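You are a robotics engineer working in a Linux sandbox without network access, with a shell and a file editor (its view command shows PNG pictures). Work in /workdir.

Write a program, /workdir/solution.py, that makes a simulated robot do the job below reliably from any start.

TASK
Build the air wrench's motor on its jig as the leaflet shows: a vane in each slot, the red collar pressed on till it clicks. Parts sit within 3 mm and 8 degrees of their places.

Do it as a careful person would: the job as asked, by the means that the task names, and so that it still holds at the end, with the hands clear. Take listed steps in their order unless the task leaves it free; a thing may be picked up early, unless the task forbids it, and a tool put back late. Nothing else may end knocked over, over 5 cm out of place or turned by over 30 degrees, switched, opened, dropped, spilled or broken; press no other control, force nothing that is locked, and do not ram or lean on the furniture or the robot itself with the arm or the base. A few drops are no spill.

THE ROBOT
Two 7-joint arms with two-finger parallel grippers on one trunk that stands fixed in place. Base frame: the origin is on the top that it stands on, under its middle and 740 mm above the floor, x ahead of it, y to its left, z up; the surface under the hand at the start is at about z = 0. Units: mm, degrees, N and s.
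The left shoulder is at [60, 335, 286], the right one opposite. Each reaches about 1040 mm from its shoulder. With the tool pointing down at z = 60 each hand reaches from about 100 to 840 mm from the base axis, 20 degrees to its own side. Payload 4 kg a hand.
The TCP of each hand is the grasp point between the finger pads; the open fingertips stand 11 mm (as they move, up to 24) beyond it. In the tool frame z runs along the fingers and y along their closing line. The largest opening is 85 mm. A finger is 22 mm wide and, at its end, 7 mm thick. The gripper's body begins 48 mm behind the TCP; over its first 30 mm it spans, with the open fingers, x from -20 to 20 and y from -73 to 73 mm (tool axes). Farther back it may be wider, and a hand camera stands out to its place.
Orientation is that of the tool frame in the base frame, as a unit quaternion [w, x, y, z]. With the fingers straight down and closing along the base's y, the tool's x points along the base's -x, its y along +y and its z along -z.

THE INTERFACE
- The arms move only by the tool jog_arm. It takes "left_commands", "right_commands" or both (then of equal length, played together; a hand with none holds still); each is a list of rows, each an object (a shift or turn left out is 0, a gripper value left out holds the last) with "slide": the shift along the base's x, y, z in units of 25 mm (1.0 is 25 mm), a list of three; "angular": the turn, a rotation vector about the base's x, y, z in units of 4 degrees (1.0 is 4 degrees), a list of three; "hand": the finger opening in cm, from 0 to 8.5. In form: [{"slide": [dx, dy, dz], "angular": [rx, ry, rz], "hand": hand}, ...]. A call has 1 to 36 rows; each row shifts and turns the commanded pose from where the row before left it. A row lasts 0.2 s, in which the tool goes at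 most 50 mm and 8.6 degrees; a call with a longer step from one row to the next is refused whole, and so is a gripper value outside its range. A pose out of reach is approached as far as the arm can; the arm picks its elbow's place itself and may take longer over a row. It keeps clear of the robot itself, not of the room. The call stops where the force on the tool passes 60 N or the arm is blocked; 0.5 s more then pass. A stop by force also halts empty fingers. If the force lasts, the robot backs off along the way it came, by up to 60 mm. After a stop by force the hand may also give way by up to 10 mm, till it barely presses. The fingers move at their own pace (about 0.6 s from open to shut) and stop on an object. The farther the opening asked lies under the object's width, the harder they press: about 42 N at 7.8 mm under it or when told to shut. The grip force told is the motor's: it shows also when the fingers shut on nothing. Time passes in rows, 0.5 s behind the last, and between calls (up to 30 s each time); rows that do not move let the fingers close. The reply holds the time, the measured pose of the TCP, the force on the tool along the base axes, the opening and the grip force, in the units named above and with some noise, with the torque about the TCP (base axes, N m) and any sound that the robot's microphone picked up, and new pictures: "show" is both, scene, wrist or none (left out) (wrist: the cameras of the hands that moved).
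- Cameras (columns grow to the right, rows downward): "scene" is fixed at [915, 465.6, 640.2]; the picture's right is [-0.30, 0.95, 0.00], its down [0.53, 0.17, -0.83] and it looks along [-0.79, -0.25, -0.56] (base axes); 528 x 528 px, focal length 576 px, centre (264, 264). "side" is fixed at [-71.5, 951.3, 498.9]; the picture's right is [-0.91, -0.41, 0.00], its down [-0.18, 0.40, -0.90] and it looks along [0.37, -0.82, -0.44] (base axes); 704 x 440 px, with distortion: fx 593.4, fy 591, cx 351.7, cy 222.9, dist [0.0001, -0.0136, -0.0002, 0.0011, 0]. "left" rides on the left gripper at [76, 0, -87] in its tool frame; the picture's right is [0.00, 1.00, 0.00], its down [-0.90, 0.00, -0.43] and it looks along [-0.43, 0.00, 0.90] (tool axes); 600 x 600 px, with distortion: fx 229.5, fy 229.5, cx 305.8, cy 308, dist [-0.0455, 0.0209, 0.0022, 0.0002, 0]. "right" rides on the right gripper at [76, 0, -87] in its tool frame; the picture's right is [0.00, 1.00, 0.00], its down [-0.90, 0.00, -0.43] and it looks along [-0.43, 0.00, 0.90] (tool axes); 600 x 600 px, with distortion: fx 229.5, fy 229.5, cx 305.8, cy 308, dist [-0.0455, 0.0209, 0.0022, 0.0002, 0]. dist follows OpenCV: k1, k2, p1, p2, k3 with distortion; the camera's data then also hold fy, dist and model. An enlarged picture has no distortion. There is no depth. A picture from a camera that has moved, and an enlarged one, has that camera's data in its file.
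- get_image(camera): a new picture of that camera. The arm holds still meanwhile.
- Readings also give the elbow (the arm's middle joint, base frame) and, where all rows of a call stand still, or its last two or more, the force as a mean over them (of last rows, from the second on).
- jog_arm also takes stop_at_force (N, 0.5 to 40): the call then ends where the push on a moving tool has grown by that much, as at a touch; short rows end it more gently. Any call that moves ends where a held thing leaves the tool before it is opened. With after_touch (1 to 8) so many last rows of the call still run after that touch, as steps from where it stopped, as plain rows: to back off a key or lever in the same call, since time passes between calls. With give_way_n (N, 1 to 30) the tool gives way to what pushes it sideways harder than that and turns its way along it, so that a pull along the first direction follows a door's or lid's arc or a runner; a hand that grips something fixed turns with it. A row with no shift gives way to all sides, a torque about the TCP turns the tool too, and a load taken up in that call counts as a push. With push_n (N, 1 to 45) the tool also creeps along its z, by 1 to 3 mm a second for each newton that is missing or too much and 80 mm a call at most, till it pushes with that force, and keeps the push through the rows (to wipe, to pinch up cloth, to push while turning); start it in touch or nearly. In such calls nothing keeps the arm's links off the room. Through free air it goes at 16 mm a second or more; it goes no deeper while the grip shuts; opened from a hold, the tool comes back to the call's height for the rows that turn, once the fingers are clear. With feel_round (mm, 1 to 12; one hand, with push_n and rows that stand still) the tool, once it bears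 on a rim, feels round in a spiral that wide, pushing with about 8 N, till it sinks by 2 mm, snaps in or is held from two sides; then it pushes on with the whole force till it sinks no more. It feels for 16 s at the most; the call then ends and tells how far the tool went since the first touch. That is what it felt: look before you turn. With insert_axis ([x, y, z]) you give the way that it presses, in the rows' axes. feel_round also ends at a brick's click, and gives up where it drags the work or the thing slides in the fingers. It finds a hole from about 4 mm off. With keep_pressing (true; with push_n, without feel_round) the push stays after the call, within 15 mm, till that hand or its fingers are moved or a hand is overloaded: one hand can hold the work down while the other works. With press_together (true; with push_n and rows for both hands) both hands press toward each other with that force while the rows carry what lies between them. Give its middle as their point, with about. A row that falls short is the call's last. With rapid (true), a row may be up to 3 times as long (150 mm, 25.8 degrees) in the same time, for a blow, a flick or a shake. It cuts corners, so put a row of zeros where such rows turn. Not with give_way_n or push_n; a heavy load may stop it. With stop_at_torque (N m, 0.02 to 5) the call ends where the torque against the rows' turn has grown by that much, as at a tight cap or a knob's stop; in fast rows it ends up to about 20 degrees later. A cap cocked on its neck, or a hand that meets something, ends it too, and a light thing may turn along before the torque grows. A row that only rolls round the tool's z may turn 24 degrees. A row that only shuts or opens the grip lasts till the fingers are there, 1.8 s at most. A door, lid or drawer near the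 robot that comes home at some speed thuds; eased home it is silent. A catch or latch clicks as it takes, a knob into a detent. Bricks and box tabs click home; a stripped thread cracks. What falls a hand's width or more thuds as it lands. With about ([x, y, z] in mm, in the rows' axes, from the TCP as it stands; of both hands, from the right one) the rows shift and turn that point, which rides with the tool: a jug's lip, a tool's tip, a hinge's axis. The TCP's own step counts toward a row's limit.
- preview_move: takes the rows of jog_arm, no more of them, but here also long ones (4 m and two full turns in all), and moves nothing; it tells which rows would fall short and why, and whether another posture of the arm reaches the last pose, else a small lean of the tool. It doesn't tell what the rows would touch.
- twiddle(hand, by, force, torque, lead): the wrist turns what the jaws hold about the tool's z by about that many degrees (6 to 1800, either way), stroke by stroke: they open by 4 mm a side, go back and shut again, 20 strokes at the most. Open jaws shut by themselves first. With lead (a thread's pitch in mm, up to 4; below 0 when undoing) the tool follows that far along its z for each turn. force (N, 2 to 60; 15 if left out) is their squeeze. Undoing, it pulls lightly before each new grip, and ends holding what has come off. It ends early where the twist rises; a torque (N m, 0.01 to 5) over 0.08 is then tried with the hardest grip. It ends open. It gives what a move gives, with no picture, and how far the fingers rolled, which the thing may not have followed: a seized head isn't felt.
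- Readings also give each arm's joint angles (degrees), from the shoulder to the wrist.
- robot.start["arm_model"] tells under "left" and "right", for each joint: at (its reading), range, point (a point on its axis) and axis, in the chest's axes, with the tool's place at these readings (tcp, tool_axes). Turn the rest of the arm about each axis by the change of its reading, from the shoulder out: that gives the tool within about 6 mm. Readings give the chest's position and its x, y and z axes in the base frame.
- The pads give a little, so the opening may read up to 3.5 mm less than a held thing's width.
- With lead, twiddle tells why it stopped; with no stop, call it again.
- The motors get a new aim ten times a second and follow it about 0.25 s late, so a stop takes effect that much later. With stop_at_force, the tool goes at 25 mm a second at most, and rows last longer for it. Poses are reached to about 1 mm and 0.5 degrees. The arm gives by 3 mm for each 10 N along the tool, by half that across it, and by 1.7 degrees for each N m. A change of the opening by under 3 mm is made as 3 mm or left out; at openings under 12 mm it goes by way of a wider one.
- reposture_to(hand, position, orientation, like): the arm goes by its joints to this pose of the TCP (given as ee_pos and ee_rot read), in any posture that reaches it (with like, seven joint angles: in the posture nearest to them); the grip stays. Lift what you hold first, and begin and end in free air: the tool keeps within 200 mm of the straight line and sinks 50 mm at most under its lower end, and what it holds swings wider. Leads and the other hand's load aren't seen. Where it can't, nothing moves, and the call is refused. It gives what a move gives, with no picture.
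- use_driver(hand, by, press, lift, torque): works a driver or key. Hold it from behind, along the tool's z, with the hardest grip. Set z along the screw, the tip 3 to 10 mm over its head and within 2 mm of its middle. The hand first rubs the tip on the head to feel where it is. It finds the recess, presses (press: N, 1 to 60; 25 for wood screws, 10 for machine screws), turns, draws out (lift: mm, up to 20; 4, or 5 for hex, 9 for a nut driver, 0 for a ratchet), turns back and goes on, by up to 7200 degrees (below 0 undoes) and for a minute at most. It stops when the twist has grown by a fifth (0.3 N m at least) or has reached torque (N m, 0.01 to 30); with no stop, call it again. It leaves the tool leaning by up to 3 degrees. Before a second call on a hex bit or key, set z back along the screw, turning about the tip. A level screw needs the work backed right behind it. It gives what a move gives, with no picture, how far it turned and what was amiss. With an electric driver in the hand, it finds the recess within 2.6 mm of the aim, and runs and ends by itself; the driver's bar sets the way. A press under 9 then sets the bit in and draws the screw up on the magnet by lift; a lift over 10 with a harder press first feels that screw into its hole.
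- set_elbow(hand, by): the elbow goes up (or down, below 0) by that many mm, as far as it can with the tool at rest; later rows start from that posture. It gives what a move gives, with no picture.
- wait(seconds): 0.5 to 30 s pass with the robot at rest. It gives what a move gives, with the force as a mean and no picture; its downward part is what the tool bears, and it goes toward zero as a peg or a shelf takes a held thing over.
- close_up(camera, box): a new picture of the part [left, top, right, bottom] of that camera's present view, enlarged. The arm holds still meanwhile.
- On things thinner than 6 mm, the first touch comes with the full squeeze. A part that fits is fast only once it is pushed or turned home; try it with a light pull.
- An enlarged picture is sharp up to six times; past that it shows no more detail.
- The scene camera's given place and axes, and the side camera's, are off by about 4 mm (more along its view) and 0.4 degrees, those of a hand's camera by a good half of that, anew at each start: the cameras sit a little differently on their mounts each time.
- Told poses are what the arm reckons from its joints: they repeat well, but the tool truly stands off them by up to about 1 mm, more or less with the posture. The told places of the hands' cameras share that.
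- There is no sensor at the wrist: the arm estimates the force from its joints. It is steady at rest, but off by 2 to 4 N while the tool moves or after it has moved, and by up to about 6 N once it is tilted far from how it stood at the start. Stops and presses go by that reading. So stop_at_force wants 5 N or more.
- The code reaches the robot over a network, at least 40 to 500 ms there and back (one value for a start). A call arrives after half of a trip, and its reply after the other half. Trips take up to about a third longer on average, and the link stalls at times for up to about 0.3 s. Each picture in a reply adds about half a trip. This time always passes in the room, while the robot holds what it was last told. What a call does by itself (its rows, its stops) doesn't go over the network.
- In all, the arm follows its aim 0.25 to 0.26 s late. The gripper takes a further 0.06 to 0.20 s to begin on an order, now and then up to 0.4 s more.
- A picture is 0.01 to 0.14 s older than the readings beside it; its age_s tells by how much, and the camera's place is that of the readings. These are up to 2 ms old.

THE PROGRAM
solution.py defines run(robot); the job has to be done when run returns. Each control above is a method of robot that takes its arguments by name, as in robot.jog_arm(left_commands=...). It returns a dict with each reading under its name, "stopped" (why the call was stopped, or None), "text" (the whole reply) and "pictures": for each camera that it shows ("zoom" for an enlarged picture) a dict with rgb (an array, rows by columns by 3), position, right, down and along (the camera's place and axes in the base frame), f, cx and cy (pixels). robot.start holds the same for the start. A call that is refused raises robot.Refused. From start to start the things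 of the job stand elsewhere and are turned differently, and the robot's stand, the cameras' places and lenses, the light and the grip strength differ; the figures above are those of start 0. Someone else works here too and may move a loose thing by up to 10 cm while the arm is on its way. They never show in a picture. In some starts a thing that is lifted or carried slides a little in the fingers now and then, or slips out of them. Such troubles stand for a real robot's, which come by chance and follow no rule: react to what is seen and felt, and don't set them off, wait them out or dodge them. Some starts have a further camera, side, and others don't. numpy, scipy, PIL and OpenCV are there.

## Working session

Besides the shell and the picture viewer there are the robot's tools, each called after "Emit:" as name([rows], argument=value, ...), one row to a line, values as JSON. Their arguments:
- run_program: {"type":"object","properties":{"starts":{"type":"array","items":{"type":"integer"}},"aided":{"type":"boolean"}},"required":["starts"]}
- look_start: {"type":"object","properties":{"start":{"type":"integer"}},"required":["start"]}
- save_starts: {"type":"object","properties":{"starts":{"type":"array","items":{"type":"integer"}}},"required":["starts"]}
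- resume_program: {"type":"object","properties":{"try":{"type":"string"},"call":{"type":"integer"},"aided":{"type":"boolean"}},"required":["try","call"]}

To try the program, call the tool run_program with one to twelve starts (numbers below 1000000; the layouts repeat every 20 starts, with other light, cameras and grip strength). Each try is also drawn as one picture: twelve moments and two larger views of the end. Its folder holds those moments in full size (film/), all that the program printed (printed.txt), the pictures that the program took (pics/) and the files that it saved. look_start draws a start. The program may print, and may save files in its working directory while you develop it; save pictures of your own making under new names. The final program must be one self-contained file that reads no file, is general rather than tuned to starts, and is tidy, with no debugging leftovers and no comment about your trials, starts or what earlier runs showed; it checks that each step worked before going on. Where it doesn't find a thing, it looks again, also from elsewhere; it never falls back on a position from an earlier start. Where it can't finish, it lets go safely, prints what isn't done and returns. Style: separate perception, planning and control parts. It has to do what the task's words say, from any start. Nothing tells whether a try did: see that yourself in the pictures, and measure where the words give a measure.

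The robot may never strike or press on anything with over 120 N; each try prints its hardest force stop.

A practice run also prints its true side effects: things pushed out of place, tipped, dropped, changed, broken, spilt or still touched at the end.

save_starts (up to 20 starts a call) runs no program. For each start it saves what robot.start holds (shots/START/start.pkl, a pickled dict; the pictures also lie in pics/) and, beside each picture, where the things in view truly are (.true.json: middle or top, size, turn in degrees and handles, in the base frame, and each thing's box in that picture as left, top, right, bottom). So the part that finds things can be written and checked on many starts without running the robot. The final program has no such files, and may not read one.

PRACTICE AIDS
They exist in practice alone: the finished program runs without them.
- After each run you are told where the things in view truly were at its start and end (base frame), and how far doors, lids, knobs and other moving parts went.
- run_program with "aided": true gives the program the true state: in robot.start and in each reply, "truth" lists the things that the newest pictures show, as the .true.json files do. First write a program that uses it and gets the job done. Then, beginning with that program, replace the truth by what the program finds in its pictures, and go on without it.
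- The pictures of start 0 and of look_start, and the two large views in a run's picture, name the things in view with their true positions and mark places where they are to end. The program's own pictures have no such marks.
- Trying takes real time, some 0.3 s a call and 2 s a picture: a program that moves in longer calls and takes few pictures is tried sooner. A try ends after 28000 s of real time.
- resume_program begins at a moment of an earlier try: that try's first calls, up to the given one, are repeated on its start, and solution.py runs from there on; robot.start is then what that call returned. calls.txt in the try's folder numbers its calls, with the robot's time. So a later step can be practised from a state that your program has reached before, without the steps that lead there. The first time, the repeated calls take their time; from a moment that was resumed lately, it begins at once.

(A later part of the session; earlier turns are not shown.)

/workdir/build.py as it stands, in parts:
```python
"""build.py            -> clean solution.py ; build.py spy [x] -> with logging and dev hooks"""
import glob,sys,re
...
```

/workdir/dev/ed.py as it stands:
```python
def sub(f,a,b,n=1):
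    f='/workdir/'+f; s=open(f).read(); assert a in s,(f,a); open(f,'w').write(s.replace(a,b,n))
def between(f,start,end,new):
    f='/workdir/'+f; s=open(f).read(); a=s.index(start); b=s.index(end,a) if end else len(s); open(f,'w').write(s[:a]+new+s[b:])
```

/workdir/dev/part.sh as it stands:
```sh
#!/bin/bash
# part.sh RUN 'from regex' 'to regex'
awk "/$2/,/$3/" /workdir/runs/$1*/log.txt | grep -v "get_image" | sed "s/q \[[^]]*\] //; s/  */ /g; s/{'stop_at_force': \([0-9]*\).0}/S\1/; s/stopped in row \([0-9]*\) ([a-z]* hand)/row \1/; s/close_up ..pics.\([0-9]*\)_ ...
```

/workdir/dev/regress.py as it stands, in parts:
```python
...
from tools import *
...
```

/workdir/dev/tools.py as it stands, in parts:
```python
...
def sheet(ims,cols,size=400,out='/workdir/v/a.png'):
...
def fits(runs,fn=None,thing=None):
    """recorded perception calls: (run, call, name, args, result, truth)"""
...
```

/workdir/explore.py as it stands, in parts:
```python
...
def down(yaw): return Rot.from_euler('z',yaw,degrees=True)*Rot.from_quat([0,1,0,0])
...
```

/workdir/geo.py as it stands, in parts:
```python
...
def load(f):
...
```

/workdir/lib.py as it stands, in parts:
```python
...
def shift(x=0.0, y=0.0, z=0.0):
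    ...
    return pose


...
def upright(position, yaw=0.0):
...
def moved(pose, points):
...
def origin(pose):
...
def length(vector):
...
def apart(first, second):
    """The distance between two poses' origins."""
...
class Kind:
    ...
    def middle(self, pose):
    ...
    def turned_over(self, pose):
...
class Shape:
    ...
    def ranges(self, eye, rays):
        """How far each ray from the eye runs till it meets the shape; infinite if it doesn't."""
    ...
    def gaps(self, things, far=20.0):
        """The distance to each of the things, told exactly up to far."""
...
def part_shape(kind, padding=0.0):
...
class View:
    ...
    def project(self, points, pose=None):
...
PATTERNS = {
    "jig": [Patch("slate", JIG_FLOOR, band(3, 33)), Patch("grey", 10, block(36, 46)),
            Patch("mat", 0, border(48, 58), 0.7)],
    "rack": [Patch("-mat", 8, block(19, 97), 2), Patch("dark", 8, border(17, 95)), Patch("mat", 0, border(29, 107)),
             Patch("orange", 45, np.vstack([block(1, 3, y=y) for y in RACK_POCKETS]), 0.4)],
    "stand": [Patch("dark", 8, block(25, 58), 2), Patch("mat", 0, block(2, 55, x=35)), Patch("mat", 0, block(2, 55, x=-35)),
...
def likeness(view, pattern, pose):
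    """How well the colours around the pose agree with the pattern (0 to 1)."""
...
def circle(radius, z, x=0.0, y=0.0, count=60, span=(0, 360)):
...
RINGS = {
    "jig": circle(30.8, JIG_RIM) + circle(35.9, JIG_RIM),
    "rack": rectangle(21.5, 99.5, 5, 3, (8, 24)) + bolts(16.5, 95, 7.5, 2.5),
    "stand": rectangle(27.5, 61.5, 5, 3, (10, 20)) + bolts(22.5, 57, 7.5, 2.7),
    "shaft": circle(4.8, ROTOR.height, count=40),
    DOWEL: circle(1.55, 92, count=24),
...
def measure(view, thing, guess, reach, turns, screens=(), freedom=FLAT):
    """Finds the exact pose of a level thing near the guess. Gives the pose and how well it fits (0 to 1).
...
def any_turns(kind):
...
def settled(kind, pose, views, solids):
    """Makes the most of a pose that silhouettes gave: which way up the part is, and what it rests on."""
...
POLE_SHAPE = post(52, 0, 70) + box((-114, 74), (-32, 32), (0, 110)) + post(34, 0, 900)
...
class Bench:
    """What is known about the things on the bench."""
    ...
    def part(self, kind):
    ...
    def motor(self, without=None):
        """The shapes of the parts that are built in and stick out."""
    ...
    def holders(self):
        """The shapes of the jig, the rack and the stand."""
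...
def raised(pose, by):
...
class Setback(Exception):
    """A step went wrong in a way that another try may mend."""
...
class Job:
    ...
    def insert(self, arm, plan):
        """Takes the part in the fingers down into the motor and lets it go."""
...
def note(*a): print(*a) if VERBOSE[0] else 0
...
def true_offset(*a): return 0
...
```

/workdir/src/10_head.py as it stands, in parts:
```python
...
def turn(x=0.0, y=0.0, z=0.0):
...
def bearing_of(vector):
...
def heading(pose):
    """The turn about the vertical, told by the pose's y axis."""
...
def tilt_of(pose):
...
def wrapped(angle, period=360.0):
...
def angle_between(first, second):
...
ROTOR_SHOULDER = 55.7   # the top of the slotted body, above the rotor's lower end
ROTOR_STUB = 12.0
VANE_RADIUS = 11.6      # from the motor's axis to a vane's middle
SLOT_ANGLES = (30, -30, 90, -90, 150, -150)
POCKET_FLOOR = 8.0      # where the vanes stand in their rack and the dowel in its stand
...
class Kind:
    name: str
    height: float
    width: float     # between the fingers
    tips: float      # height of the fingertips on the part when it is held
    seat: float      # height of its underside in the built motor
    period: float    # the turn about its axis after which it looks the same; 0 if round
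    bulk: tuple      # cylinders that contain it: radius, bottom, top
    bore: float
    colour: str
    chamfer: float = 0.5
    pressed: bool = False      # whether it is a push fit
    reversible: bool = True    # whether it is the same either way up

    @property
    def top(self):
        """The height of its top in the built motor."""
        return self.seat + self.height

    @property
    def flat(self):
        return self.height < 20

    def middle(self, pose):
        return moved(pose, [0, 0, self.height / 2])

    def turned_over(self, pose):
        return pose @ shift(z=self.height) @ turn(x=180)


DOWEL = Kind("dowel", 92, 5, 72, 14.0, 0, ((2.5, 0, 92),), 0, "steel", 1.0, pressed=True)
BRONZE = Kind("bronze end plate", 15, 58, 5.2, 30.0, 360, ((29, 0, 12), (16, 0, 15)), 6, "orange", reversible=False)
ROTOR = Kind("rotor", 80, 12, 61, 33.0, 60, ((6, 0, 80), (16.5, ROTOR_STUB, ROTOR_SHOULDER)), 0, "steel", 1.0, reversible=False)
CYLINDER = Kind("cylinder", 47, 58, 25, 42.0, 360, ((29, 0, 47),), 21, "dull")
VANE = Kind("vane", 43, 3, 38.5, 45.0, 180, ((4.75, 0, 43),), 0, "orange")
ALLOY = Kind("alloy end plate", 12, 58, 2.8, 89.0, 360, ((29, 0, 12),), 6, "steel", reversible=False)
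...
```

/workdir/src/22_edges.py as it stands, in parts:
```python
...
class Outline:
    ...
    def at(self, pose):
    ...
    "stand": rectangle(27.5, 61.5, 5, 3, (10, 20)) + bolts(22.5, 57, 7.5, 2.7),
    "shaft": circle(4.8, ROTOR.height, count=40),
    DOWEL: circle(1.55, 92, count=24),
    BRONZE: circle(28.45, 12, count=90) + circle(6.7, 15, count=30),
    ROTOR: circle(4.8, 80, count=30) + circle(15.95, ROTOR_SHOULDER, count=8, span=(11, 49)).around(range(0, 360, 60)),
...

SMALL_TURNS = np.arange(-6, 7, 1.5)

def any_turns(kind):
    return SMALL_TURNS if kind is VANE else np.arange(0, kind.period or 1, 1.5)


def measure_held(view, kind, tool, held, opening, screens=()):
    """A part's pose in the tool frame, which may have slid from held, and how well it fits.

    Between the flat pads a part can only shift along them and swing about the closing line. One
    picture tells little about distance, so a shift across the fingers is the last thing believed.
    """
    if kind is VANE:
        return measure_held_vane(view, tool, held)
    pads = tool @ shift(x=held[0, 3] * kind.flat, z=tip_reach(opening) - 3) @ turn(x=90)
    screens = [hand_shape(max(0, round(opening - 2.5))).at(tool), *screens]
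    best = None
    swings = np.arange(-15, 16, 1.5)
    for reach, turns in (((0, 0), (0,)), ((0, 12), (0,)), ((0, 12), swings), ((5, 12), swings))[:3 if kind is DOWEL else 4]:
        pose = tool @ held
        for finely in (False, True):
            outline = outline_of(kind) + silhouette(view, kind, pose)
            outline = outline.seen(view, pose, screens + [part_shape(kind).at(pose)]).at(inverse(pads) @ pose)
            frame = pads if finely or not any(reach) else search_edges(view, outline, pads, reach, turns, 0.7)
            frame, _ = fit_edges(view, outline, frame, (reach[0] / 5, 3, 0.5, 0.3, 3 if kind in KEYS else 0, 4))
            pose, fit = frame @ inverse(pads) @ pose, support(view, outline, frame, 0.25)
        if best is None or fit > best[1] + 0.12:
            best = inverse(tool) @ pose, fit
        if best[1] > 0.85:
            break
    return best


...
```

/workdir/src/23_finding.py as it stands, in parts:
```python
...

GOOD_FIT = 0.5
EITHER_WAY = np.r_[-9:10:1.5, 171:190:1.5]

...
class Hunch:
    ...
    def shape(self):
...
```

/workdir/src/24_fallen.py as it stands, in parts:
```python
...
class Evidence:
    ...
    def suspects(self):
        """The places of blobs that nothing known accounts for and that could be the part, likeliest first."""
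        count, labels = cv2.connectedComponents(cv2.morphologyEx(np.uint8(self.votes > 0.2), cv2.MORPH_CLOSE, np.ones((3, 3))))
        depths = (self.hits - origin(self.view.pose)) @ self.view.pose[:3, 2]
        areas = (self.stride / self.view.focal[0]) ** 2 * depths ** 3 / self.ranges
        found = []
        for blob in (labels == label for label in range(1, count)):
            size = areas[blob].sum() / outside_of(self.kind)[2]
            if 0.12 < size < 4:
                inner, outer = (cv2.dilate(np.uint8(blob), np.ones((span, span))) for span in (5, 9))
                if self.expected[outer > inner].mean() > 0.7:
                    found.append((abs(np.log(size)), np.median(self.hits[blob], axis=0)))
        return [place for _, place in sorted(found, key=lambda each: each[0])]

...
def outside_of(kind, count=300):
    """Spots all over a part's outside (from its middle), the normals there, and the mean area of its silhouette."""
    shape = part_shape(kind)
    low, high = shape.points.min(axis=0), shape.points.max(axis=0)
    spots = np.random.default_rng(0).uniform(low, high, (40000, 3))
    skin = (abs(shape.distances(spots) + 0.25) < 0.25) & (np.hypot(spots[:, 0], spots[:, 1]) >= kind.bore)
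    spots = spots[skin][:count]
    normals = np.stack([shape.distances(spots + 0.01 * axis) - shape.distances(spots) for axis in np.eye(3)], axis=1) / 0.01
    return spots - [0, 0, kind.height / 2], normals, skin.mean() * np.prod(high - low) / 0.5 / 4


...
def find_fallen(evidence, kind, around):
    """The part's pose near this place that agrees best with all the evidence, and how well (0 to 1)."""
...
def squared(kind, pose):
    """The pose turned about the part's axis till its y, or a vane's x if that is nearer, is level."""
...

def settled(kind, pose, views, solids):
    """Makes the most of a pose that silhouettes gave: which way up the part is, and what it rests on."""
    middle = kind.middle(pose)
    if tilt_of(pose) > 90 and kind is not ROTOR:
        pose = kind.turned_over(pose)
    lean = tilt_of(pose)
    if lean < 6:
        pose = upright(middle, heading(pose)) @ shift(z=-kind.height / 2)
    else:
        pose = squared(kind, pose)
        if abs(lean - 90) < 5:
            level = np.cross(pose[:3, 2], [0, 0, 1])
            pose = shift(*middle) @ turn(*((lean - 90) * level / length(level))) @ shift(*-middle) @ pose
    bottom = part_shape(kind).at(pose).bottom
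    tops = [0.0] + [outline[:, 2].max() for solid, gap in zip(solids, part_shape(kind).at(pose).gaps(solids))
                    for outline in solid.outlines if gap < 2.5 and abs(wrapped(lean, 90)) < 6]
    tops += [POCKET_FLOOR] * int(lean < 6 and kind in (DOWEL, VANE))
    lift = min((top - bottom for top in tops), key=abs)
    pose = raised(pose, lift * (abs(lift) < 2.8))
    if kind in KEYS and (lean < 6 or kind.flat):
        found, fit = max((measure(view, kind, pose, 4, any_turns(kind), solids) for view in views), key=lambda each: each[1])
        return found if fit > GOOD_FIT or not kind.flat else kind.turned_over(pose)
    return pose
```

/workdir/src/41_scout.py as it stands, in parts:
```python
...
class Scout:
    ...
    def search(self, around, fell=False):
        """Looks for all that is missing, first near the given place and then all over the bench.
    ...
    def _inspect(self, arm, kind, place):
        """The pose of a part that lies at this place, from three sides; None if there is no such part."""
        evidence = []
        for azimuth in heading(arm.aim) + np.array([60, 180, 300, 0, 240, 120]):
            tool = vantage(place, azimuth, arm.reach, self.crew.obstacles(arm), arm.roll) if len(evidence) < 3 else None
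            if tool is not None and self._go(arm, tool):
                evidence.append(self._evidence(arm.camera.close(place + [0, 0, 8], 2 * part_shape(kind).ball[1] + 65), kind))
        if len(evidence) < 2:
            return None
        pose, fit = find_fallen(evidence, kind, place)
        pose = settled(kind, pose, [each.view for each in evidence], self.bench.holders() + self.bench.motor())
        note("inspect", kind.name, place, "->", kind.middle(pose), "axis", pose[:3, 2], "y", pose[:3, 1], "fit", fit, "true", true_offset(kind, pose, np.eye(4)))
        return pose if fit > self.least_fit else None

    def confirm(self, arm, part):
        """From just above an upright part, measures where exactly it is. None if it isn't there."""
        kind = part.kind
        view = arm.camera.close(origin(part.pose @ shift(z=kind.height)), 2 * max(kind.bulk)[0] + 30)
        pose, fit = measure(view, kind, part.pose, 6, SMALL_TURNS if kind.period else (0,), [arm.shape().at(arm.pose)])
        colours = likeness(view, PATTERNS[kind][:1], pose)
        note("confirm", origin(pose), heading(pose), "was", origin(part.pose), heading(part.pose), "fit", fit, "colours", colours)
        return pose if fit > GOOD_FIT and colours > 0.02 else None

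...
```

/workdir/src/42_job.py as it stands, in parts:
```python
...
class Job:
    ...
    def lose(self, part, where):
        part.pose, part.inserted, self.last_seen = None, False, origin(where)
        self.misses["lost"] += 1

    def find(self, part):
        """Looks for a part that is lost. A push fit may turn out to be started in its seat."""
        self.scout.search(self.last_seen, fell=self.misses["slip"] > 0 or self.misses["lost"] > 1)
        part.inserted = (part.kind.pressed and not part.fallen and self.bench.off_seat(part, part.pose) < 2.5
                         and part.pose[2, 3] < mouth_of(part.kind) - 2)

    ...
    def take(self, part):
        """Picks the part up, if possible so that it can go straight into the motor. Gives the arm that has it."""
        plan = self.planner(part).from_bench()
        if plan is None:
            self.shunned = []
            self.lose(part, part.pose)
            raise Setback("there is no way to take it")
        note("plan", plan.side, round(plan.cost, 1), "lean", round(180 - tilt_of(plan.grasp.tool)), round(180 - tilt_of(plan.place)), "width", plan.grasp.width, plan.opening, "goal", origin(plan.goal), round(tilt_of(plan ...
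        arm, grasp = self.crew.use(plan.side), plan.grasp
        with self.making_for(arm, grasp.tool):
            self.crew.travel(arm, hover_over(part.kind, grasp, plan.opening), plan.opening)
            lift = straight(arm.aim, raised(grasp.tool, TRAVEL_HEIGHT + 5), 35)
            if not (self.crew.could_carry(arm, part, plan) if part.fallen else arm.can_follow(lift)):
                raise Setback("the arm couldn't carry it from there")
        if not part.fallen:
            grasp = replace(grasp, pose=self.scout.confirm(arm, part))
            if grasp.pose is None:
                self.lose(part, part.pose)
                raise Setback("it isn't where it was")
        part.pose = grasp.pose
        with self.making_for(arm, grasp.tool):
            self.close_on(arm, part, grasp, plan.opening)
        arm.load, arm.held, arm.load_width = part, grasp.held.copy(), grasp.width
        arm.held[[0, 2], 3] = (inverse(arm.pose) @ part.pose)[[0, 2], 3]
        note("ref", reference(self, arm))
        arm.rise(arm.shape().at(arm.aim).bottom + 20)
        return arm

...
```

```bash
cd /workdir && grep -B3 -A1 "left the tool" runs/036_start1[148]/log.txt | sed "s/q \[[^]]*\] //; s/  */ /g" | cut -c1-210 | grep -v "^--" | grep "#" | head -50
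```

```text
runs/036_start11/log.txt- #176 t270.5 l n1 0.0 [428.7, 180.8, 44.9] F [1.6, 0.4, 2.5] g 42.6 w 58.1 
runs/036_start11/log.txt- #177 t272.0 l n4 [428.3, 181.5, 65.1] F [1.0, 0.6, -3.0] g 42.9 w 58.1 
runs/036_start11/log.txt: #179 t275.2 l n26 [385.1, 193.6, 77.0] F [0.7, 0.5, -0.2] g 21.0 w 0.0 stopped in row 10 (left hand): the held thing left the tool; the commanded pose is now the measured one 
runs/036_start14/log.txt- #146 t188.8 r n1 0.0 [360.0, -33.1, 43.9] F [-1.0, -0.1, 1.4] g 44.6 w 58.0 
runs/036_start14/log.txt- #147 t190.1 r n4 [359.5, -34.0, 63.4] F [-0.5, 2.5, -6.3] g 44.6 w 58.0 
runs/036_start14/log.txt: #149 t192.4 r n9 [274.2, -43.7, 123.9] F [-0.2, 1.4, -0.1] g 0.3 w 5.2 stopped in row 7 (right hand): the held thing left the tool; the commanded pose is now the measured one 
runs/036_start18/log.txt- #596 t809.8 r n1 0.0 [65.6, 218.6, 46.4] F [-2.7, 0.7, 2.1] g 33.5 w 57.0 
runs/036_start18/log.txt- #597 t811.1 r n4 [66.2, 218.5, 66.1] F [-2.3, 1.2, -4.0] g 33.7 w 57.0 
runs/036_start18/log.txt: #599 t816.4 r n23 [234.2, 113.7, 168.2] F [-2.7, 1.1, 1.4] g 21.6 w 0.0 stopped in row 23 (right hand): the held thing left the tool; the commanded pose is now the measured one 
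runs/036_start18/log.txt- #711 t974.9 r n4 [364.9, -38.9, 61.5] F [-2.1, 1.7, -5.7] g 33.9 w 57.0 
runs/036_start18/log.txt: #713 t976.8 r n28 [374.0, -44.9, 83.0] F [-1.6, 0.4, 17.2] g 24.0 w 0.0 stopped in row 4 (right hand): the held thing left the tool; the commanded pose is now the measured one 
runs/036_start18/log.txt- #751 t1042.3 r n1 0.0 [375.1, -39.4, 44.8] F [-3.0, -1.4, -0.3] g 33.6 w 57.7 
runs/036_start18/log.txt- #752 t1043.6 r n4 [374.7, -39.1, 64.5] F [-2.4, -1.6, -4.9] g 33.6 w 57.7 
runs/036_start18/log.txt: #754 t1046.1 r n14 [342.5, 31.3, 77.7] F [-2.8, 0.3, 0.1] g 26.1 w 0.0 stopped in row 8 (right hand): the held thing left the tool; the commanded pose is now the measured one 
runs/036_start18/log.txt- #897 t1252.8 r n1 0.0 [374.4, -38.8, 44.0] F [-4.2, -0.2, 2.2] g 33.9 w 57.7 
runs/036_start18/log.txt- #898 t1254.1 r n4 [373.5, -39.5, 64.2] F [-2.2, 0.3, -4.1] g 34.0 w 57.7 
runs/036_start18/log.txt: #900 t1256.5 r n12 [320.5, 64.5, 77.0] F [-2.7, 0.7, -0.4] g 24.6 w 0.0 stopped in row 9 (right hand): the held thing left the tool; the commanded pose is now the measured one 
```

```bash
cd /workdir && W=190 dev/part.sh 036_start14 '@184' '@217' | tail -32; grep -n "inspect" runs/036_start14/log.txt | cut -c1-200
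```

```text
suspects [('cylin', [362.0, -160.0, -0.0])]
 #190 t250.2 r n4 [285.1, -285.1, 149.6] F [0.7, 1.8, -2.0] g 0.1 w 85.2 
 #191 pic 220
 #193 t252.5 r n6 [405.1, -134.8, 149.8] F [0.6, 1.5, -1.8] g 0.1 w 85.2 
 #194 pic 223
 #196 t254.7 r n6 [216.3, -162.6, 150.1] F [-0.4, 1.1, -1.8] g 0.1 w 85.2 
 #197 pic 227
inspect cylinder [ 362.43 -160.48 -0. ] -> [ 361.19 -155.74 29. ] axis [-0. -1. -0.] y [-1. 0. 0.] fit 0.73 true ([-0.2, -0.3, 0.0], 90)
plan right 4.6 lean 45 45 width 58 72.0 goal [ 323.74 -150.58 0. ] 0
 #199 t261.2 r n7 7.2 [361.8, -149.9, 152.0] F [-1.3, 2.1, 0.5] g 0.1 w 72.4 
 #200 t262.2 r n2 [360.7, -149.7, 95.1] F [-1.2, 2.7, 0.0] g 0.0 w 72.4 
 #202 t263.7 r n4 [361.2, -149.4, 87.8] F [-0.6, 2.4, -0.7] g 0.2 w 72.4 
 #203 t267.1 r n14 S7 [360.9, -149.2, 41.6] F [-1.0, 2.2, -0.3] g 0.0 w 72.4 
 #204 t268.6 r n1 0.0 [360.9, -149.1, 41.6] F [-1.1, 2.3, -0.1] g 45.0 w 58.0 
ref None
 #205 t270.0 r n4 [361.1, -149.5, 61.4] F [-0.6, 2.3, -4.6] g 44.4 w 58.0 
put down [ 323.67 -150.62 0.09] 0 lean 45
 #207 t276.3 r n27 [329.9, -161.5, 61.7] F [0.8, -0.3, -5.6] g 44.6 w 58.0 
 #208 t278.1 set_elbow 41.48 [329.9, -161.3, 61.6] 
 #209 t278.9 r n1 [330.5, -161.4, 43.0] F [0.3, -0.9, -6.3] g 44.6 w 58.0 
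 #210 t280.7 r n8 S7 [329.9, -161.3, 29.8] F [0.8, -0.3, -5.3] g 44.6 w 58.0 row 6: TOUCH 
lowered [ 323.59 -150.49 -0.37] [ 323.67 -150.62 0.09]
 #211 t281.7 r n1 6.7 [330.1, -161.3, 29.9] F [1.3, -0.3, -2.1] g 0.0 w 67.2 
 #212 t284.7 r n12 [330.7, -161.5, 148.1] F [1.1, -0.5, -1.0] g 0.1 w 67.2 
== cylinder 0.0 @212 cpu 23 dow(23,1,60 y0 t0) bro(0,0,38 y0 t0) rot(0,1,73 y-60 t0)
plan right 2.1 lean 0 0 width 58 72.0 goal [244.79 9.94 42. ] 0
 #214 t288.4 r n13 7.2 [322.6, -150.6, 146.0] F [0.8, 1.0, -1.0] g 0.0 w 72.4 
 #215 t289.3 r n2 [323.3, -150.4, 76.4] F [0.6, 0.9, 0.5] g 0.0 w 72.4 
 #217 pic 249
confirm [ 324.5 -149.09 0.09] -55.91 was [ 323.67 -150.62 0.09] -60.38 fit 0.16 colours 1.0
SETBACK it isn't where it was
== cylinder 0.0 @217 cpu 23 dow(23,1,60 y0 t0) bro(0,0,38 y0 t0) rot(0,1,73 y-60 t0)
195:inspect cylinder [330.45 -41.23  -0.  ] -> [317.69 -34.74  29.  ] axis [ 0.29 -0.96  0.  ] y [-0.96 -0.29  0.  ] fit 0.5 true ([2.3, -0.3, -5.0], 0)
231:inspect cylinder [ 362.43 -160.48   -0.  ] -> [ 361.19 -155.74   29.  ] axis [-0. -1. -0.] y [-1.  0.  0.] fit 0.73 true ([-0.2, -0.3, 0.0], 90)
267:inspect cylinder [ 311.5  -153.68   -0.  ] -> [ 324.75 -152.73   29.  ] axis [-0.99  0.14  0.  ] y [ 0.14  0.99 -0.  ] fit 0.64 true ([-0.7, 2.7, -5.0], 0)
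303:inspect cylinder [ 311.67 -148.47    0.  ] -> [ 316.88 -147.56   29.  ] axis [ 0.53 -0.85  0.  ] y [-0.85 -0.53 -0.  ] fit 0.8 true ([0.1, -0.4, 0.0], 90)
338:inspect cylinder [ 310.93 -163.63    0.  ] -> [ 323.68 -152.37   29.  ] axis [-0.98 -0.2  -0.  ] y [-0.2   0.98  0.  ] fit 0.63 true ([0.3, 1.4, -5.0], 0)
373:inspect cylinder [ 334.98 -137.37   -0.  ] -> [ 337.96 -137.     29.  ] axis [ 0.52 -0.86  0.  ] y [-0.86 -0.52 -0.  ] fit 0.83 true ([0.0, 0.0, 0.0], 90)
408:inspect cylinder [ 313.69 -162.69    0.  ] -> [ 326.25 -153.18   29.  ] axis [-0.99  0.15 -0.  ] y [ 0.15  0.99 -0.  ] fit 0.55 true ([-2.2, 2.2, -5.0], 0)
444:inspect cylinder [ 363.08 -122.86   -0.  ] -> [ 362.21 -123.29   29.  ] axis [ 0.44 -0.9   0.  ] y [-0.9  -0.44  0.  ] fit 0.72 true ([-0.2, -0.7, -0.0], 90)
479:inspect cylinder [ 312.51 -162.18    0.  ] -> [ 325.27 -152.63   29.  ] axis [ 1.   -0.09  0.  ] y [-0.09 -1.   -0.  ] fit 0.55 true ([-1.3, 1.6, -5.0], 0)
515:inspect cylinder [ 360.73 -116.66    0.  ] -> [ 359.98 -118.32   29.  ] axis [ 0.44 -0.9   0.  ] y [-0.9  -0.44  0.  ] fit 0.72 true ([0.0, -0.7, 0.0], 90)
```

```bash
cd /workdir && cat > /tmp/t.py <<'E'
import sys; sys.path.insert(0,'/workdir/dev')
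from tools import *
import lib
RINGS["underside"]=circle(28.5,0,count=90)
ims=[]
for run,n,name,args,res,tr in fits('036','find_fallen','cyl'):
    ev,kind,around=args; views=[e.view for e in ev]
    T=[t for t in tr or [] if 'cylinder' in t['name']]; t=T[0] if T else None
    mid=kind.middle(res[0])
    if t is None or length(t['centre']-mid)>30: print(run[4:],n,'elsewhere',round(res[1],2)); continue
    g=upright([*mid[:2],0])
    up=[measure(v,kind,g,10,any_turns(kind)) for v in views]; un=[measure(v,'underside',g@shift(z=47),10,(0,)) for v in views]
    p=settled(kind,res[0],views,[POLE_SHAPE]); out=[]
    for way in (p,kind.turned_over(p)):
        top=moved(way,[0,0,47])
        out.append([(round(float((origin(v.pose)-top)@way[:3,2]/length(origin(v.pose)-top)),2),round(measure(v,kind,way,4,any_turns(kind))[1],2)) for v in views if (origin(v.pose)-top)@way[:3,2]>0])
    print(run[4:],n,'true',t['tilt'],'up',np.round([f for _,f in up],2),'%.1f'%max(apart(a,b) for a,_ in up for b,_ in up),'disc',np.round([f for _,f in un],2),'%.1f'%max(apart(a,b) for a,_ in un for b,_ in un),out if t['tilt']==90 else '')
    if t['tilt']==90: ims+=[v.rgb[:,:,::-1].copy() for v in (views*2)[:3]]
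sheet(ims[:12],6,300)
E
python3 /tmp/t.py
```

```text
start11 193 true 0 up [0.87 0.78 0.57] 2.2 disc [0.81 0.97 0.57] 1.5 
start11 234 true 90 up [0.11 0.11 0.18] 14.3 disc [0.3  0.34 0.33] 14.3 [[(0.45, 0.61)], [(0.13, 0.69), (0.17, 0.74)]]
start14 163 true 0 up [0.94 0.91 0.95] 2.2 disc [0.93 0.94 0.96] 1.5 
start14 197 true 90 up [0.15 0.3  0.19] 12.0 disc [0.32 0.32 0.32] 11.8 [[(0.45, 0.79)], [(0.16, 0.81), (0.15, 0.82)]]
start14 231 true 0 up [0.97 0.71 0.48] 2.0 disc [0.92 0.97 0.6 ] 1.5 
start14 265 true 90 up [0.25 0.21 0.13] 19.6 disc [0.33 0.22 0.25] 19.2 [[(0.35, 0.58)], [(0.38, 0.66)]]
start14 298 true 0 up [0.88 0.76 0.66] 2.1 disc [0.96 0.98 0.57] 1.6 
start14 331 true 90 up [0.19 0.19 0.1 ] 13.4 disc [0.36 0.18 0.27] 13.4 [[(0.35, 0.69)], [(0.38, 0.65)]]
start14 364 true 0 up [0.87 0.97 0.67] 2.2 disc [0.97 0.98 0.6 ] 1.7 
start14 398 true 90 up [0.13 0.19 0.12] 12.9 disc [0.37 0.22 0.36] 12.8 [[(0.38, 0.57)], [(0.35, 0.62)]]
start14 431 true 0 up [0.9  0.99 0.53] 2.1 disc [0.96 0.98 0.59] 1.7 
start14 465 true 90 up [0.15 0.25 0.08] 13.1 disc [0.29 0.27 0.37] 12.8 [[(0.38, 0.45)], [(0.35, 0.53)]]
start18 613 true 0 up [0.56 0.83 0.77] 1.5 disc [0.73 0.96 0.76] 0.3 
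start18 641 true 0 up [0.61 0.81 0.62] 2.7 disc [0.71 0.98 0.62] 1.5 
start18 675 true 90 up [0.11 0.2  0.13] 12.9 disc [0.24 0.18 0.27] 12.2 [[(0.36, 0.76)], [(0.37, 0.75)]]
start18 703 true 90 up [0.15 0.12 0.13] 13.1 disc [0.25 0.3  0.24] 13.0 [[(0.46, 0.75)], [(0.13, 0.71), (0.15, 0.54)]]
start18 728 true 90 up [0.15 0.21 0.19] 13.4 disc [0.22 0.19 0.32] 13.2 [[(0.35, 0.44)], [(0.37, 0.44)]]
start18 769 elsewhere -0.25
start18 778 true 0 up [0.61 0.47 0.9 ] 2.0 disc [0.6  1.   0.98] 1.4 
start18 818 true 90 up [0.19 0.16 0.26] 7.7 disc [0.26 0.34 0.22] 7.6 [[(0.45, 0.81)], [(0.17, 0.79), (0.15, 0.56)]]
start18 918 true 180 up [0.53 0.83 0.33] 1.2 disc [0.64 0.98 0.54] 1.3 
start18 955 true 90 up [0.13 0.21 0.16] 7.2 disc [0.27 0.28 0.28] 7.9 [[(0.35, 0.68)], [(0.37, 0.72)]]
```

View /workdir/v/a.png

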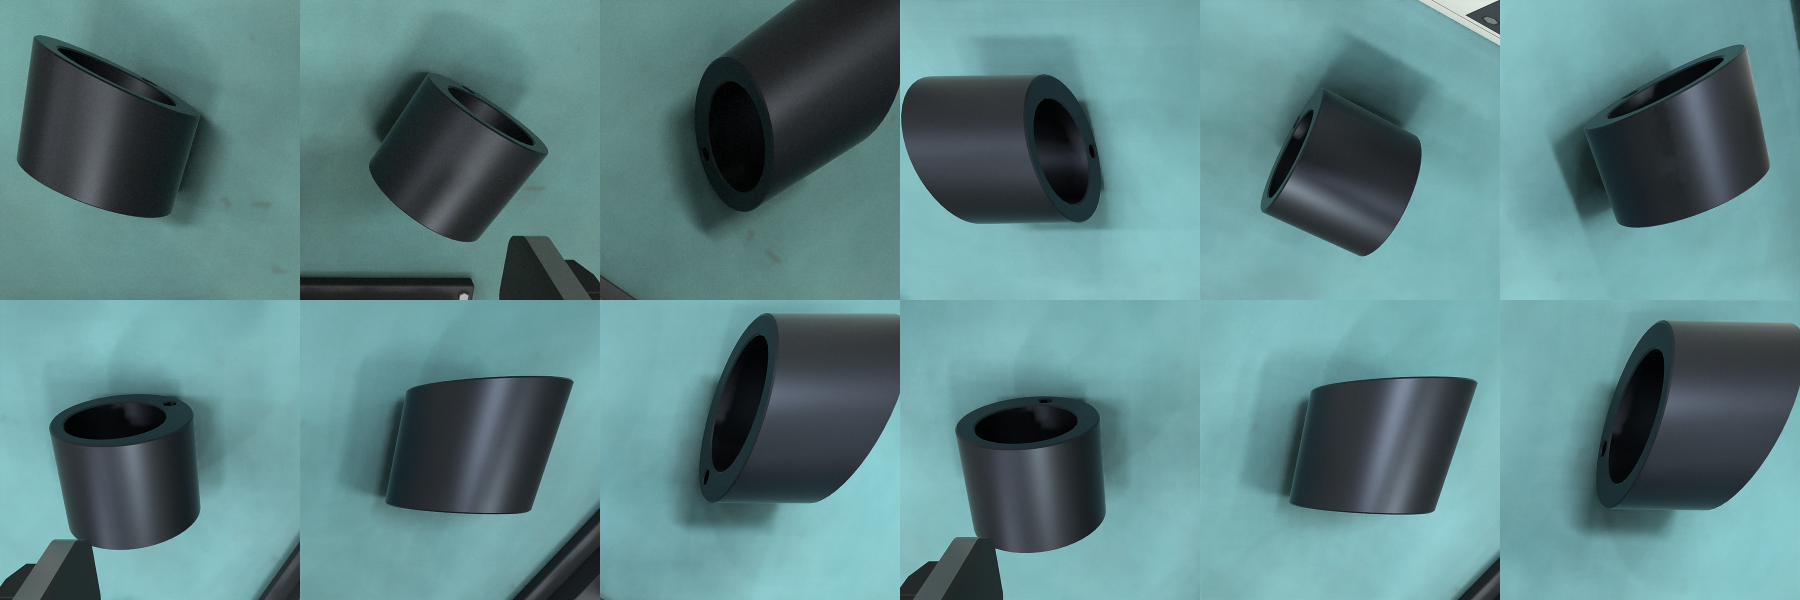

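```bash
cd /workdir && python3 - <<'E'
import sys; sys.path.insert(0,'dev')
from ed import *
sub('src/10_head.py','((29, 0, 47),), 21, "dull")','((29, 0, 47),), 21, "dull", reversible=False)')
sub('src/22_edges.py','''    "shaft": circle(4.8, ROTOR.height, count=40),
''','''    "shaft": circle(4.8, ROTOR.height, count=40),
    "disc": circle(28.5, 0, count=90),
''')
sub('src/22_edges.py','''def measure_held(view''','''def measure_level(view, kind, guess, reach, screens):
    """The pose of a part that stands near the guess, and how well it fits.

    A wide part that shows its rim but not the features of its top is upside down.
    """
    pose, fit = measure(view, kind, guess, reach, any_turns(kind), screens)
    if fit > GOOD_FIT or kind.period != 360:
        return pose, fit
    pose, fit = measure(view, "disc", raised(guess, kind.height), reach, (0,), screens)
    return pose @ turn(x=180), 0.8 * fit


def measure_held(view''')
sub('src/23_finding.py','GOOD_FIT = 0.5\n','')
sub('src/22_edges.py','SMALL_TURNS = np.arange','GOOD_FIT = 0.5\nSMALL_TURNS = np.arange')
between('src/24_fallen.py','def settled(',None,'''def find_standing(views, kind, middle, solids):
    """The part's pose if its edges show, from several sides, that it stands level about this middle. Else None."""
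    below = [outline for solid in solids for outline in solid.outlines
             if np.all((outline.min(axis=0) < middle)[:2] & (middle < outline.max(axis=0))[:2])]
    floor = min([0.0] + [outline[:, 2].max() for outline in below], key=lambda top: abs(top + kind.height / 2 - middle[2]))
    found = [measure_level(view, kind, upright([*middle[:2], floor]), 10, solids) for view in views]
    poses = [pose for pose, fit in sorted(found, key=lambda each: (tilt_of(each[0]) > 90, -each[1])) if fit > GOOD_FIT]
    middles = np.array([kind.middle(pose) for pose in poses])
    if len(poses) < 2 or length(np.ptp(middles, axis=0)) > 3.5:
        return None
    return shift(*(middles.mean(axis=0) - middles[0])) @ poses[0]


def settled(kind, pose, views, solids):
    """Makes the most of a pose that silhouettes gave: which way up the part is, and what it rests on."""
    middle = kind.middle(pose)
    if tilt_of(pose) > 90 and kind is not ROTOR:
        pose = kind.turned_over(pose)
    lean = tilt_of(pose)
    if lean < 6:
        pose = upright(middle, heading(pose)) @ shift(z=-kind.height / 2)
    else:
        pose = squared(kind, pose)
        if abs(lean - 90) < 5:
            level = np.cross(pose[:3, 2], [0, 0, 1])
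            pose = shift(*middle) @ turn(*((lean - 90) * level / length(level))) @ shift(*-middle) @ pose
    bottom = part_shape(kind).at(pose).bottom
    tops = [0.0] + [outline[:, 2].max() for solid, gap in zip(solids, part_shape(kind).at(pose).gaps(solids))
                    for outline in solid.outlines if gap < 2.5 and abs(wrapped(lean, 90)) < 6]
    tops += [POCKET_FLOOR] * int(lean < 6 and kind in (DOWEL, VANE))
    lift = min((top - bottom for top in tops), key=abs)
    pose = raised(pose, lift * (abs(lift) < 2.8))
    if kind in (BRONZE, ALLOY):
        found, fit = max((measure(view, kind, pose, 4, any_turns(kind), solids) for view in views), key=lambda each: each[1])
        return found if fit > GOOD_FIT else kind.turned_over(pose)
    return pose
''')
sub('src/24_fallen.py','''            size = areas[blob].sum() / outside_of(self.kind)[2]
            if 0.12 < size < 4:
''','''            size = areas[blob].sum() / outside_of(self.kind)[2]
            if 0.12 < size < 4 and np.median(self.ranges[blob]) < 1.47 * self.view.pose[2, 3]:
''')
sub('src/41_scout.py','''        pose, fit = find_fallen(evidence, kind, place)
        pose = settled(kind, pose, [each.view for each in evidence], self.bench.holders() + self.bench.motor())
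        note("inspect", kind.name, place, "->", kind.middle(pose), "axis", pose[:3, 2], "y", pose[:3, 1], "fit", fit, "true", true_offset(kind, pose, np.eye(4)))
        return pose if fit > self.least_fit else None
''','''        views, solids = [each.view for each in evidence], self.bench.holders() + self.bench.motor()
        pose, fit = find_fallen(evidence, kind, place)
        standing = None if kind in (DOWEL, VANE) or fit < 0.1 else find_standing(views, kind, kind.middle(pose), solids)
        pose, fit = (settled(kind, pose, views, solids), fit) if standing is None else (standing, 1.0)
        note("inspect", kind.name, place, "->", kind.middle(pose), "axis", pose[:3, 2], "fit", fit, "true", true_offset(kind, pose, np.eye(4)))
        return pose if fit > self.least_fit else None
''')
sub('src/41_scout.py','''measure(view, kind, part.pose, 6, SMALL_TURNS if kind.period else (0,), [arm.shape().at(arm.pose)])
        colours = likeness(view, PATTERNS[kind][:1], pose)''','''measure_level(view, kind, part.pose, 6, [arm.shape().at(arm.pose)])
        colours = likeness(view, PATTERNS[kind][:1], pose if tilt_of(pose) < 90 else kind.turned_over(pose))''')
sub('src/42_job.py','''            grasp = replace(grasp, pose=self.scout.confirm(arm, part))
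            if grasp.pose is None:
                self.lose(part, part.pose)
                raise Setback("it isn't where it was")
        part.pose = grasp.pose
''','''            pose = self.scout.confirm(arm, part)
            if pose is None:
                self.lose(part, part.pose)
                raise Setback("it isn't where it was")
            if angle_between(pose, part.pose) > 12:
                part.pose = pose
                raise Setback("it is turned another way")
            grasp = replace(grasp, pose=pose)
        part.pose = grasp.pose
''')
sub('src/42_job.py','None, False, origin(where)','None, False, where')
sub('src/42_job.py','''        self.scout.search(self.last_seen, fell=self.misses["slip"] > 0 or self.misses["lost"] > 1)
''','''        self.scout.search(origin(self.last_seen), fell=self.misses["slip"] > 0 or self.misses["lost"] > 1)
        if part.kind is CYLINDER and part.fallen and part.pose[:3, 2] @ self.last_seen[:3, 2] < 0:
            part.pose = CYLINDER.turned_over(part.pose)    # its ends look alike from the side
''')
sub('src/22_edges.py','''    return SMALL_TURNS if kind is VANE else np.arange(0, kind.period or 1, 1.5)''','''    return SMALL_TURNS if kind is VANE else np.arange(-kind.period / 2, kind.period / 2 + 1, 1.5)''')
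E
python3 build.py spy
cat > dev/fallen_test.py <<'E'
import sys; sys.path.insert(0,'/workdir/dev')
from tools import *
ims=[]
only=[int(x) for x in sys.argv[3:]]
for run,n,name,args,res,tr in fits(sys.argv[1],'find_fallen',sys.argv[2] if len(sys.argv)>2 else None):
    if only and n not in only: continue
    ev,kind,around=args; t0=time.time(); views=[e.view for e in ev]
    pose,fit=find_fallen(*args); solids=solids_at(run,n)
    st=None if kind in (DOWEL,VANE) or fit<.1 else find_standing(views,kind,kind.middle(pose),solids)
    p=settled(kind,pose,views,solids) if st is None else st
    T=[t for t in tr or [] if kind.name.split()[0] in t['name'] and not (kind is ROTOR and 'bearing' in t['name'])]
    t=min(T,key=lambda t:length(t['centre']-kind.middle(p))) if T else None
    print(run[4:],n,kind.name[:5],'fit %.2f (was %.2f)'%(fit,res[1]),'S' if st is not None else '-','raw tilt %.0f'%tilt_of(pose),'tilt %.1f dir %.0f'%(tilt_of(p),bearing_of(p[:3,2]) if st is None else heading(p)-90),'| true',t and ((t['centre']-kind.middle(p)).round(1).tolist(),t['tilt'],t['yaw']),'%.1fs'%(time.time()-t0))
    for e in (ev+ev)[:3]:
        im=e.view.rgb[:,:,::-1].copy()
        for o in part_shape(kind).at(p).outlines: cv2.polylines(im,[cv2.convexHull(np.int32(e.view.project(o)*8))],True,(0,255,0) if fit>.4 or st is not None else (0,0,255),1,cv2.LINE_AA,3)
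        ims.append(im)
sheet(ims[-36:],3 if len(ims)<4 else 6 if len(ims)<19 else 9,500 if len(ims)<4 else 300 if len(ims)<19 else 200)
E
cat >> dev/tools.py <<'E'
def bench_at(run,n):
    f=max(x for x in glob.glob(glob.glob(f'/workdir/runs/{run}*')[0]+'/state_*.pkl') if int(x[-8:-4])<=n) if any(int(x[-8:-4])<=n for x in glob.glob(glob.glob(f'/workdir/runs/{run}*')[0]+'/state_*.pkl')) else min(glob.glob(glob.glob(f'/workdir/runs/{run}*')[0]+'/state_*.pkl'))
    st=pickle.load(open(f,'rb')); b=Bench([(60,335,286),(60,-335,286)]); b.fixtures=st['fixtures']
    for p,s in zip(b.parts,st['parts']): p.pose,_,p.built,p.inserted=s
    return b
def solids_at(run,n):
    b=bench_at(run,n); return b.holders()+b.motor()
E
python3 dev/fallen_test.py 036 cyl
```

```text
start11 193 cylin fit 0.51 (was 0.68) S raw tilt 89 tilt 0.0 dir -305 | true ([1.2, -0.2, 0.5], 0, 55.0) 4.6s
start11 234 cylin fit 0.66 (was 0.66) - raw tilt 90 tilt 90.0 dir 153 | true ([1.2, -2.0, 0.0], 90, 61.0) 4.8s
start14 163 cylin fit 0.50 (was 0.50) S raw tilt 90 tilt 0.0 dir -60 | true ([0.3, 0.4, 0.5], 0, -60.0) 4.6s
start14 197 cylin fit 0.73 (was 0.73) - raw tilt 90 tilt 90.0 dir -90 | true ([-0.2, -0.4, -0.0], 90, 1.0) 4.8s
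start14 231 cylin fit 0.64 (was 0.64) S raw tilt 91 tilt 0.0 dir -335 | true ([0.3, -0.3, 0.5], 0, 25.0) 4.7s
start14 265 cylin fit 0.80 (was 0.80) - raw tilt 90 tilt 90.0 dir -58 | true ([0.2, -0.4, 0.0], 90, -150.0) 4.7s
start14 298 cylin fit 0.61 (was 0.63) S raw tilt 90 tilt 0.0 dir -226 | true ([0.5, 0.5, 0.5], 0, 135.0) 4.3s
start14 331 cylin fit 0.84 (was 0.83) - raw tilt 90 tilt 90.0 dir -59 | true ([-0.3, -0.1, 0.0], 90, -150.0) 4.7s
start14 364 cylin fit 0.55 (was 0.55) S raw tilt 90 tilt 0.0 dir -184 | true ([-0.1, 0.2, 0.5], 0, 176.0) 4.8s
start14 398 cylin fit 0.72 (was 0.72) - raw tilt 90 tilt 90.0 dir -64 | true ([-0.2, -0.8, -0.0], 90, -152.0) 5.0s
start14 431 cylin fit 0.55 (was 0.55) S raw tilt 90 tilt 0.0 dir -176 | true ([0.3, -0.2, 0.5], 0, -176.0) 4.9s
start14 465 cylin fit 0.73 (was 0.72) - raw tilt 90 tilt 90.0 dir 118 | true ([-0.7, -1.0, -0.0], 90, -151.0) 4.9s
start18 613 cylin fit 0.52 (was 0.50) S raw tilt 90 tilt 0.0 dir -39 | true ([0.0, 0.8, 0.5], 0, -40.0) 4.8s
start18 641 cylin fit 0.48 (was 0.47) S raw tilt 90 tilt 0.0 dir -76 | true ([0.5, 0.8, 0.5], 0, -76.0) 4.9s
start18 675 cylin fit 0.72 (was 0.72) - raw tilt 90 tilt 90.0 dir 119 | true ([-0.3, 0.0, -0.0], 90, 30.0) 4.9s
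start18 703 cylin fit 0.71 (was 0.71) - raw tilt 91 tilt 90.0 dir -58 | true ([-0.6, -0.2, 0.0], 90, 30.0) 5.0s
start18 728 cylin fit 0.72 (was 0.71) - raw tilt 89 tilt 90.0 dir 118 | true ([0.6, -0.3, -0.0], 90, 29.0) 5.1s
start18 769 cylin fit -0.25 (was -0.25) - raw tilt 90 tilt 90.0 dir -142 | true ([-258.9, 559.7, -5.0], 0, 32.0) 4.3s
start18 778 cylin fit 0.56 (was 0.65) S raw tilt 90 tilt 0.0 dir -328 | true ([1.5, 1.4, 0.5], 0, 32.0) 4.5s
start18 818 cylin fit 0.73 (was 0.73) - raw tilt 89 tilt 90.0 dir -93 | true ([2.0, 1.3, -0.0], 90, 180.0) 4.8s
start18 918 cylin fit 0.55 (was 0.51) S raw tilt 90 tilt 0.0 dir -270 | true ([0.9, 0.2, 0.5], 180, -89.0) 4.8s
start18 955 cylin fit 0.75 (was 0.75) - raw tilt 89 tilt 90.0 dir 119 | true ([0.4, 0.7, 0.0], 90, -151.0) 4.6s
```

```bash
cd /workdir && grep -n "\.bore" src/* ; python3 - <<'E'
import sys; sys.path.insert(0,'dev')
from ed import *
sub('src/24_fallen.py','>= kind.bore)','>= SHAFT_RADIUS * kind.flat)')
sub('src/10_head.py','    bore: float\n','')
sub('src/10_head.py','ROTOR_STUB = 12.0\n','ROTOR_STUB = 12.0\nSHAFT_RADIUS = 6.0\n')
import re
s=open('src/10_head.py').read()
s=re.sub(r'\), \d+, "(steel|orange|dull|red)"',r'), "\1"',s); open('src/10_head.py','w').write(s)
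E
grep -n "= Kind" src/10_head.py; python3 build.py spy; python3 dev/fallen_test.py 036 cyl | cut -c1-110
```

```text
src/24_fallen.py:74:    skin = (abs(shape.distances(spots) + 0.25) < 0.25) & (np.hypot(spots[:, 0], spots[:, 1]) >= kind.bore)
145:DOWEL = Kind("dowel", 92, 5, 72, 14.0, 0, ((2.5, 0, 92),), "steel", 1.0, pressed=True)
146:BRONZE = Kind("bronze end plate", 15, 58, 5.2, 30.0, 360, ((29, 0, 12), (16, 0, 15)), "orange", reversible=False)
147:ROTOR = Kind("rotor", 80, 12, 61, 33.0, 60, ((6, 0, 80), (16.5, ROTOR_STUB, ROTOR_SHOULDER)), "steel", 1.0, reversible=False)
148:CYLINDER = Kind("cylinder", 47, 58, 25, 42.0, 360, ((29, 0, 47),), "dull", reversible=False)
149:VANE = Kind("vane", 43, 3, 38.5, 45.0, 180, ((4.75, 0, 43),), "orange")
150:ALLOY = Kind("alloy end plate", 12, 58, 2.8, 89.0, 360, ((29, 0, 12),), "steel", reversible=False)
151:BEARING = Kind("bearing", 8, 28, 2.8, 93.0, 0, ((14, 0, 8),), "steel", pressed=True)
152:COLLAR = Kind("collar", 9, 22, 2.8, 101.0, 0, ((11, 0, 9),), "red", pressed=True)
start11 193 cylin fit 0.81 (was 0.68) S raw tilt 0 tilt 0.0 dir -305 | true ([1.2, -0.2, 0.5], 0, 55.0) 4.5s
start11 234 cylin fit 0.68 (was 0.66) - raw tilt 89 tilt 90.0 dir 152 | true ([1.0, -1.8, -0.0], 90, 61.0) 4.7
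start14 163 cylin fit 0.75 (was 0.50) S raw tilt 1 tilt 0.0 dir -60 | true ([0.3, 0.3, 0.5], 0, -60.0) 4.4s
start14 197 cylin fit 0.74 (was 0.73) - raw tilt 89 tilt 90.0 dir -90 | true ([0.0, -0.2, 0.0], 90, 1.0) 4.9s
start14 231 cylin fit 0.78 (was 0.64) S raw tilt 3 tilt 0.0 dir -335 | true ([0.3, -0.2, 0.5], 0, 25.0) 4.7s
start14 265 cylin fit 0.82 (was 0.80) - raw tilt 88 tilt 90.0 dir -54 | true ([-0.4, -1.2, 0.0], 90, -150.0) 5
start14 298 cylin fit 0.82 (was 0.63) S raw tilt 1 tilt 0.0 dir -226 | true ([0.5, 0.5, 0.5], 0, 135.0) 4.7s
start14 331 cylin fit 0.83 (was 0.83) - raw tilt 88 tilt 90.0 dir -65 | true ([0.9, 0.0, -0.0], 90, -150.0) 4.
start14 364 cylin fit 0.78 (was 0.55) S raw tilt 2 tilt 0.0 dir -184 | true ([-0.5, -0.0, 0.5], 0, 176.0) 4.7s
start14 398 cylin fit 0.73 (was 0.72) - raw tilt 89 tilt 90.0 dir -66 | true ([0.4, -0.8, -0.0], 90, -152.0) 4
start14 431 cylin fit 0.78 (was 0.55) S raw tilt 2 tilt 0.0 dir -176 | true ([0.3, -0.2, 0.5], 0, -176.0) 4.6s
start14 465 cylin fit 0.73 (was 0.72) - raw tilt 89 tilt 90.0 dir 115 | true ([-0.9, -1.3, -0.0], 90, -151.0) 
start18 613 cylin fit 0.81 (was 0.50) S raw tilt 0 tilt 0.0 dir -39 | true ([-0.0, 0.8, 0.5], 0, -40.0) 4.6s
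start18 641 cylin fit 0.83 (was 0.47) S raw tilt 0 tilt 0.0 dir -76 | true ([0.5, 0.8, 0.5], 0, -76.0) 4.9s
start18 675 cylin fit 0.73 (was 0.72) - raw tilt 89 tilt 90.0 dir -64 | true ([1.0, 0.4, -0.0], 90, 30.0) 4.8s
start18 703 cylin fit 0.74 (was 0.71) - raw tilt 90 tilt 90.0 dir 121 | true ([0.4, 1.5, 0.0], 90, 30.0) 4.9s
start18 728 cylin fit 0.73 (was 0.71) - raw tilt 89 tilt 90.0 dir 115 | true ([0.2, -0.3, 0.0], 90, 29.0) 4.9s
start18 769 cylin fit -0.15 (was -0.25) - raw tilt 25 tilt 25.0 dir -46 | true ([-268.1, 560.3, -9.5], 0, 32.0
start18 778 cylin fit 0.82 (was 0.65) S raw tilt 1 tilt 0.0 dir -328 | true ([1.5, 1.4, 0.5], 0, 32.0) 4.6s
start18 818 cylin fit 0.75 (was 0.73) - raw tilt 88 tilt 90.0 dir -91 | true ([2.7, 1.2, -0.0], 90, 180.0) 4.0
start18 918 cylin fit 0.81 (was 0.51) S raw tilt 1 tilt 0.0 dir -270 | true ([0.9, 0.2, 0.5], 180, -89.0) 4.4s
start18 955 cylin fit 0.75 (was 0.75) - raw tilt 89 tilt 90.0 dir -65 | true ([2.0, 1.1, -0.0], 90, -151.0) 4.
```

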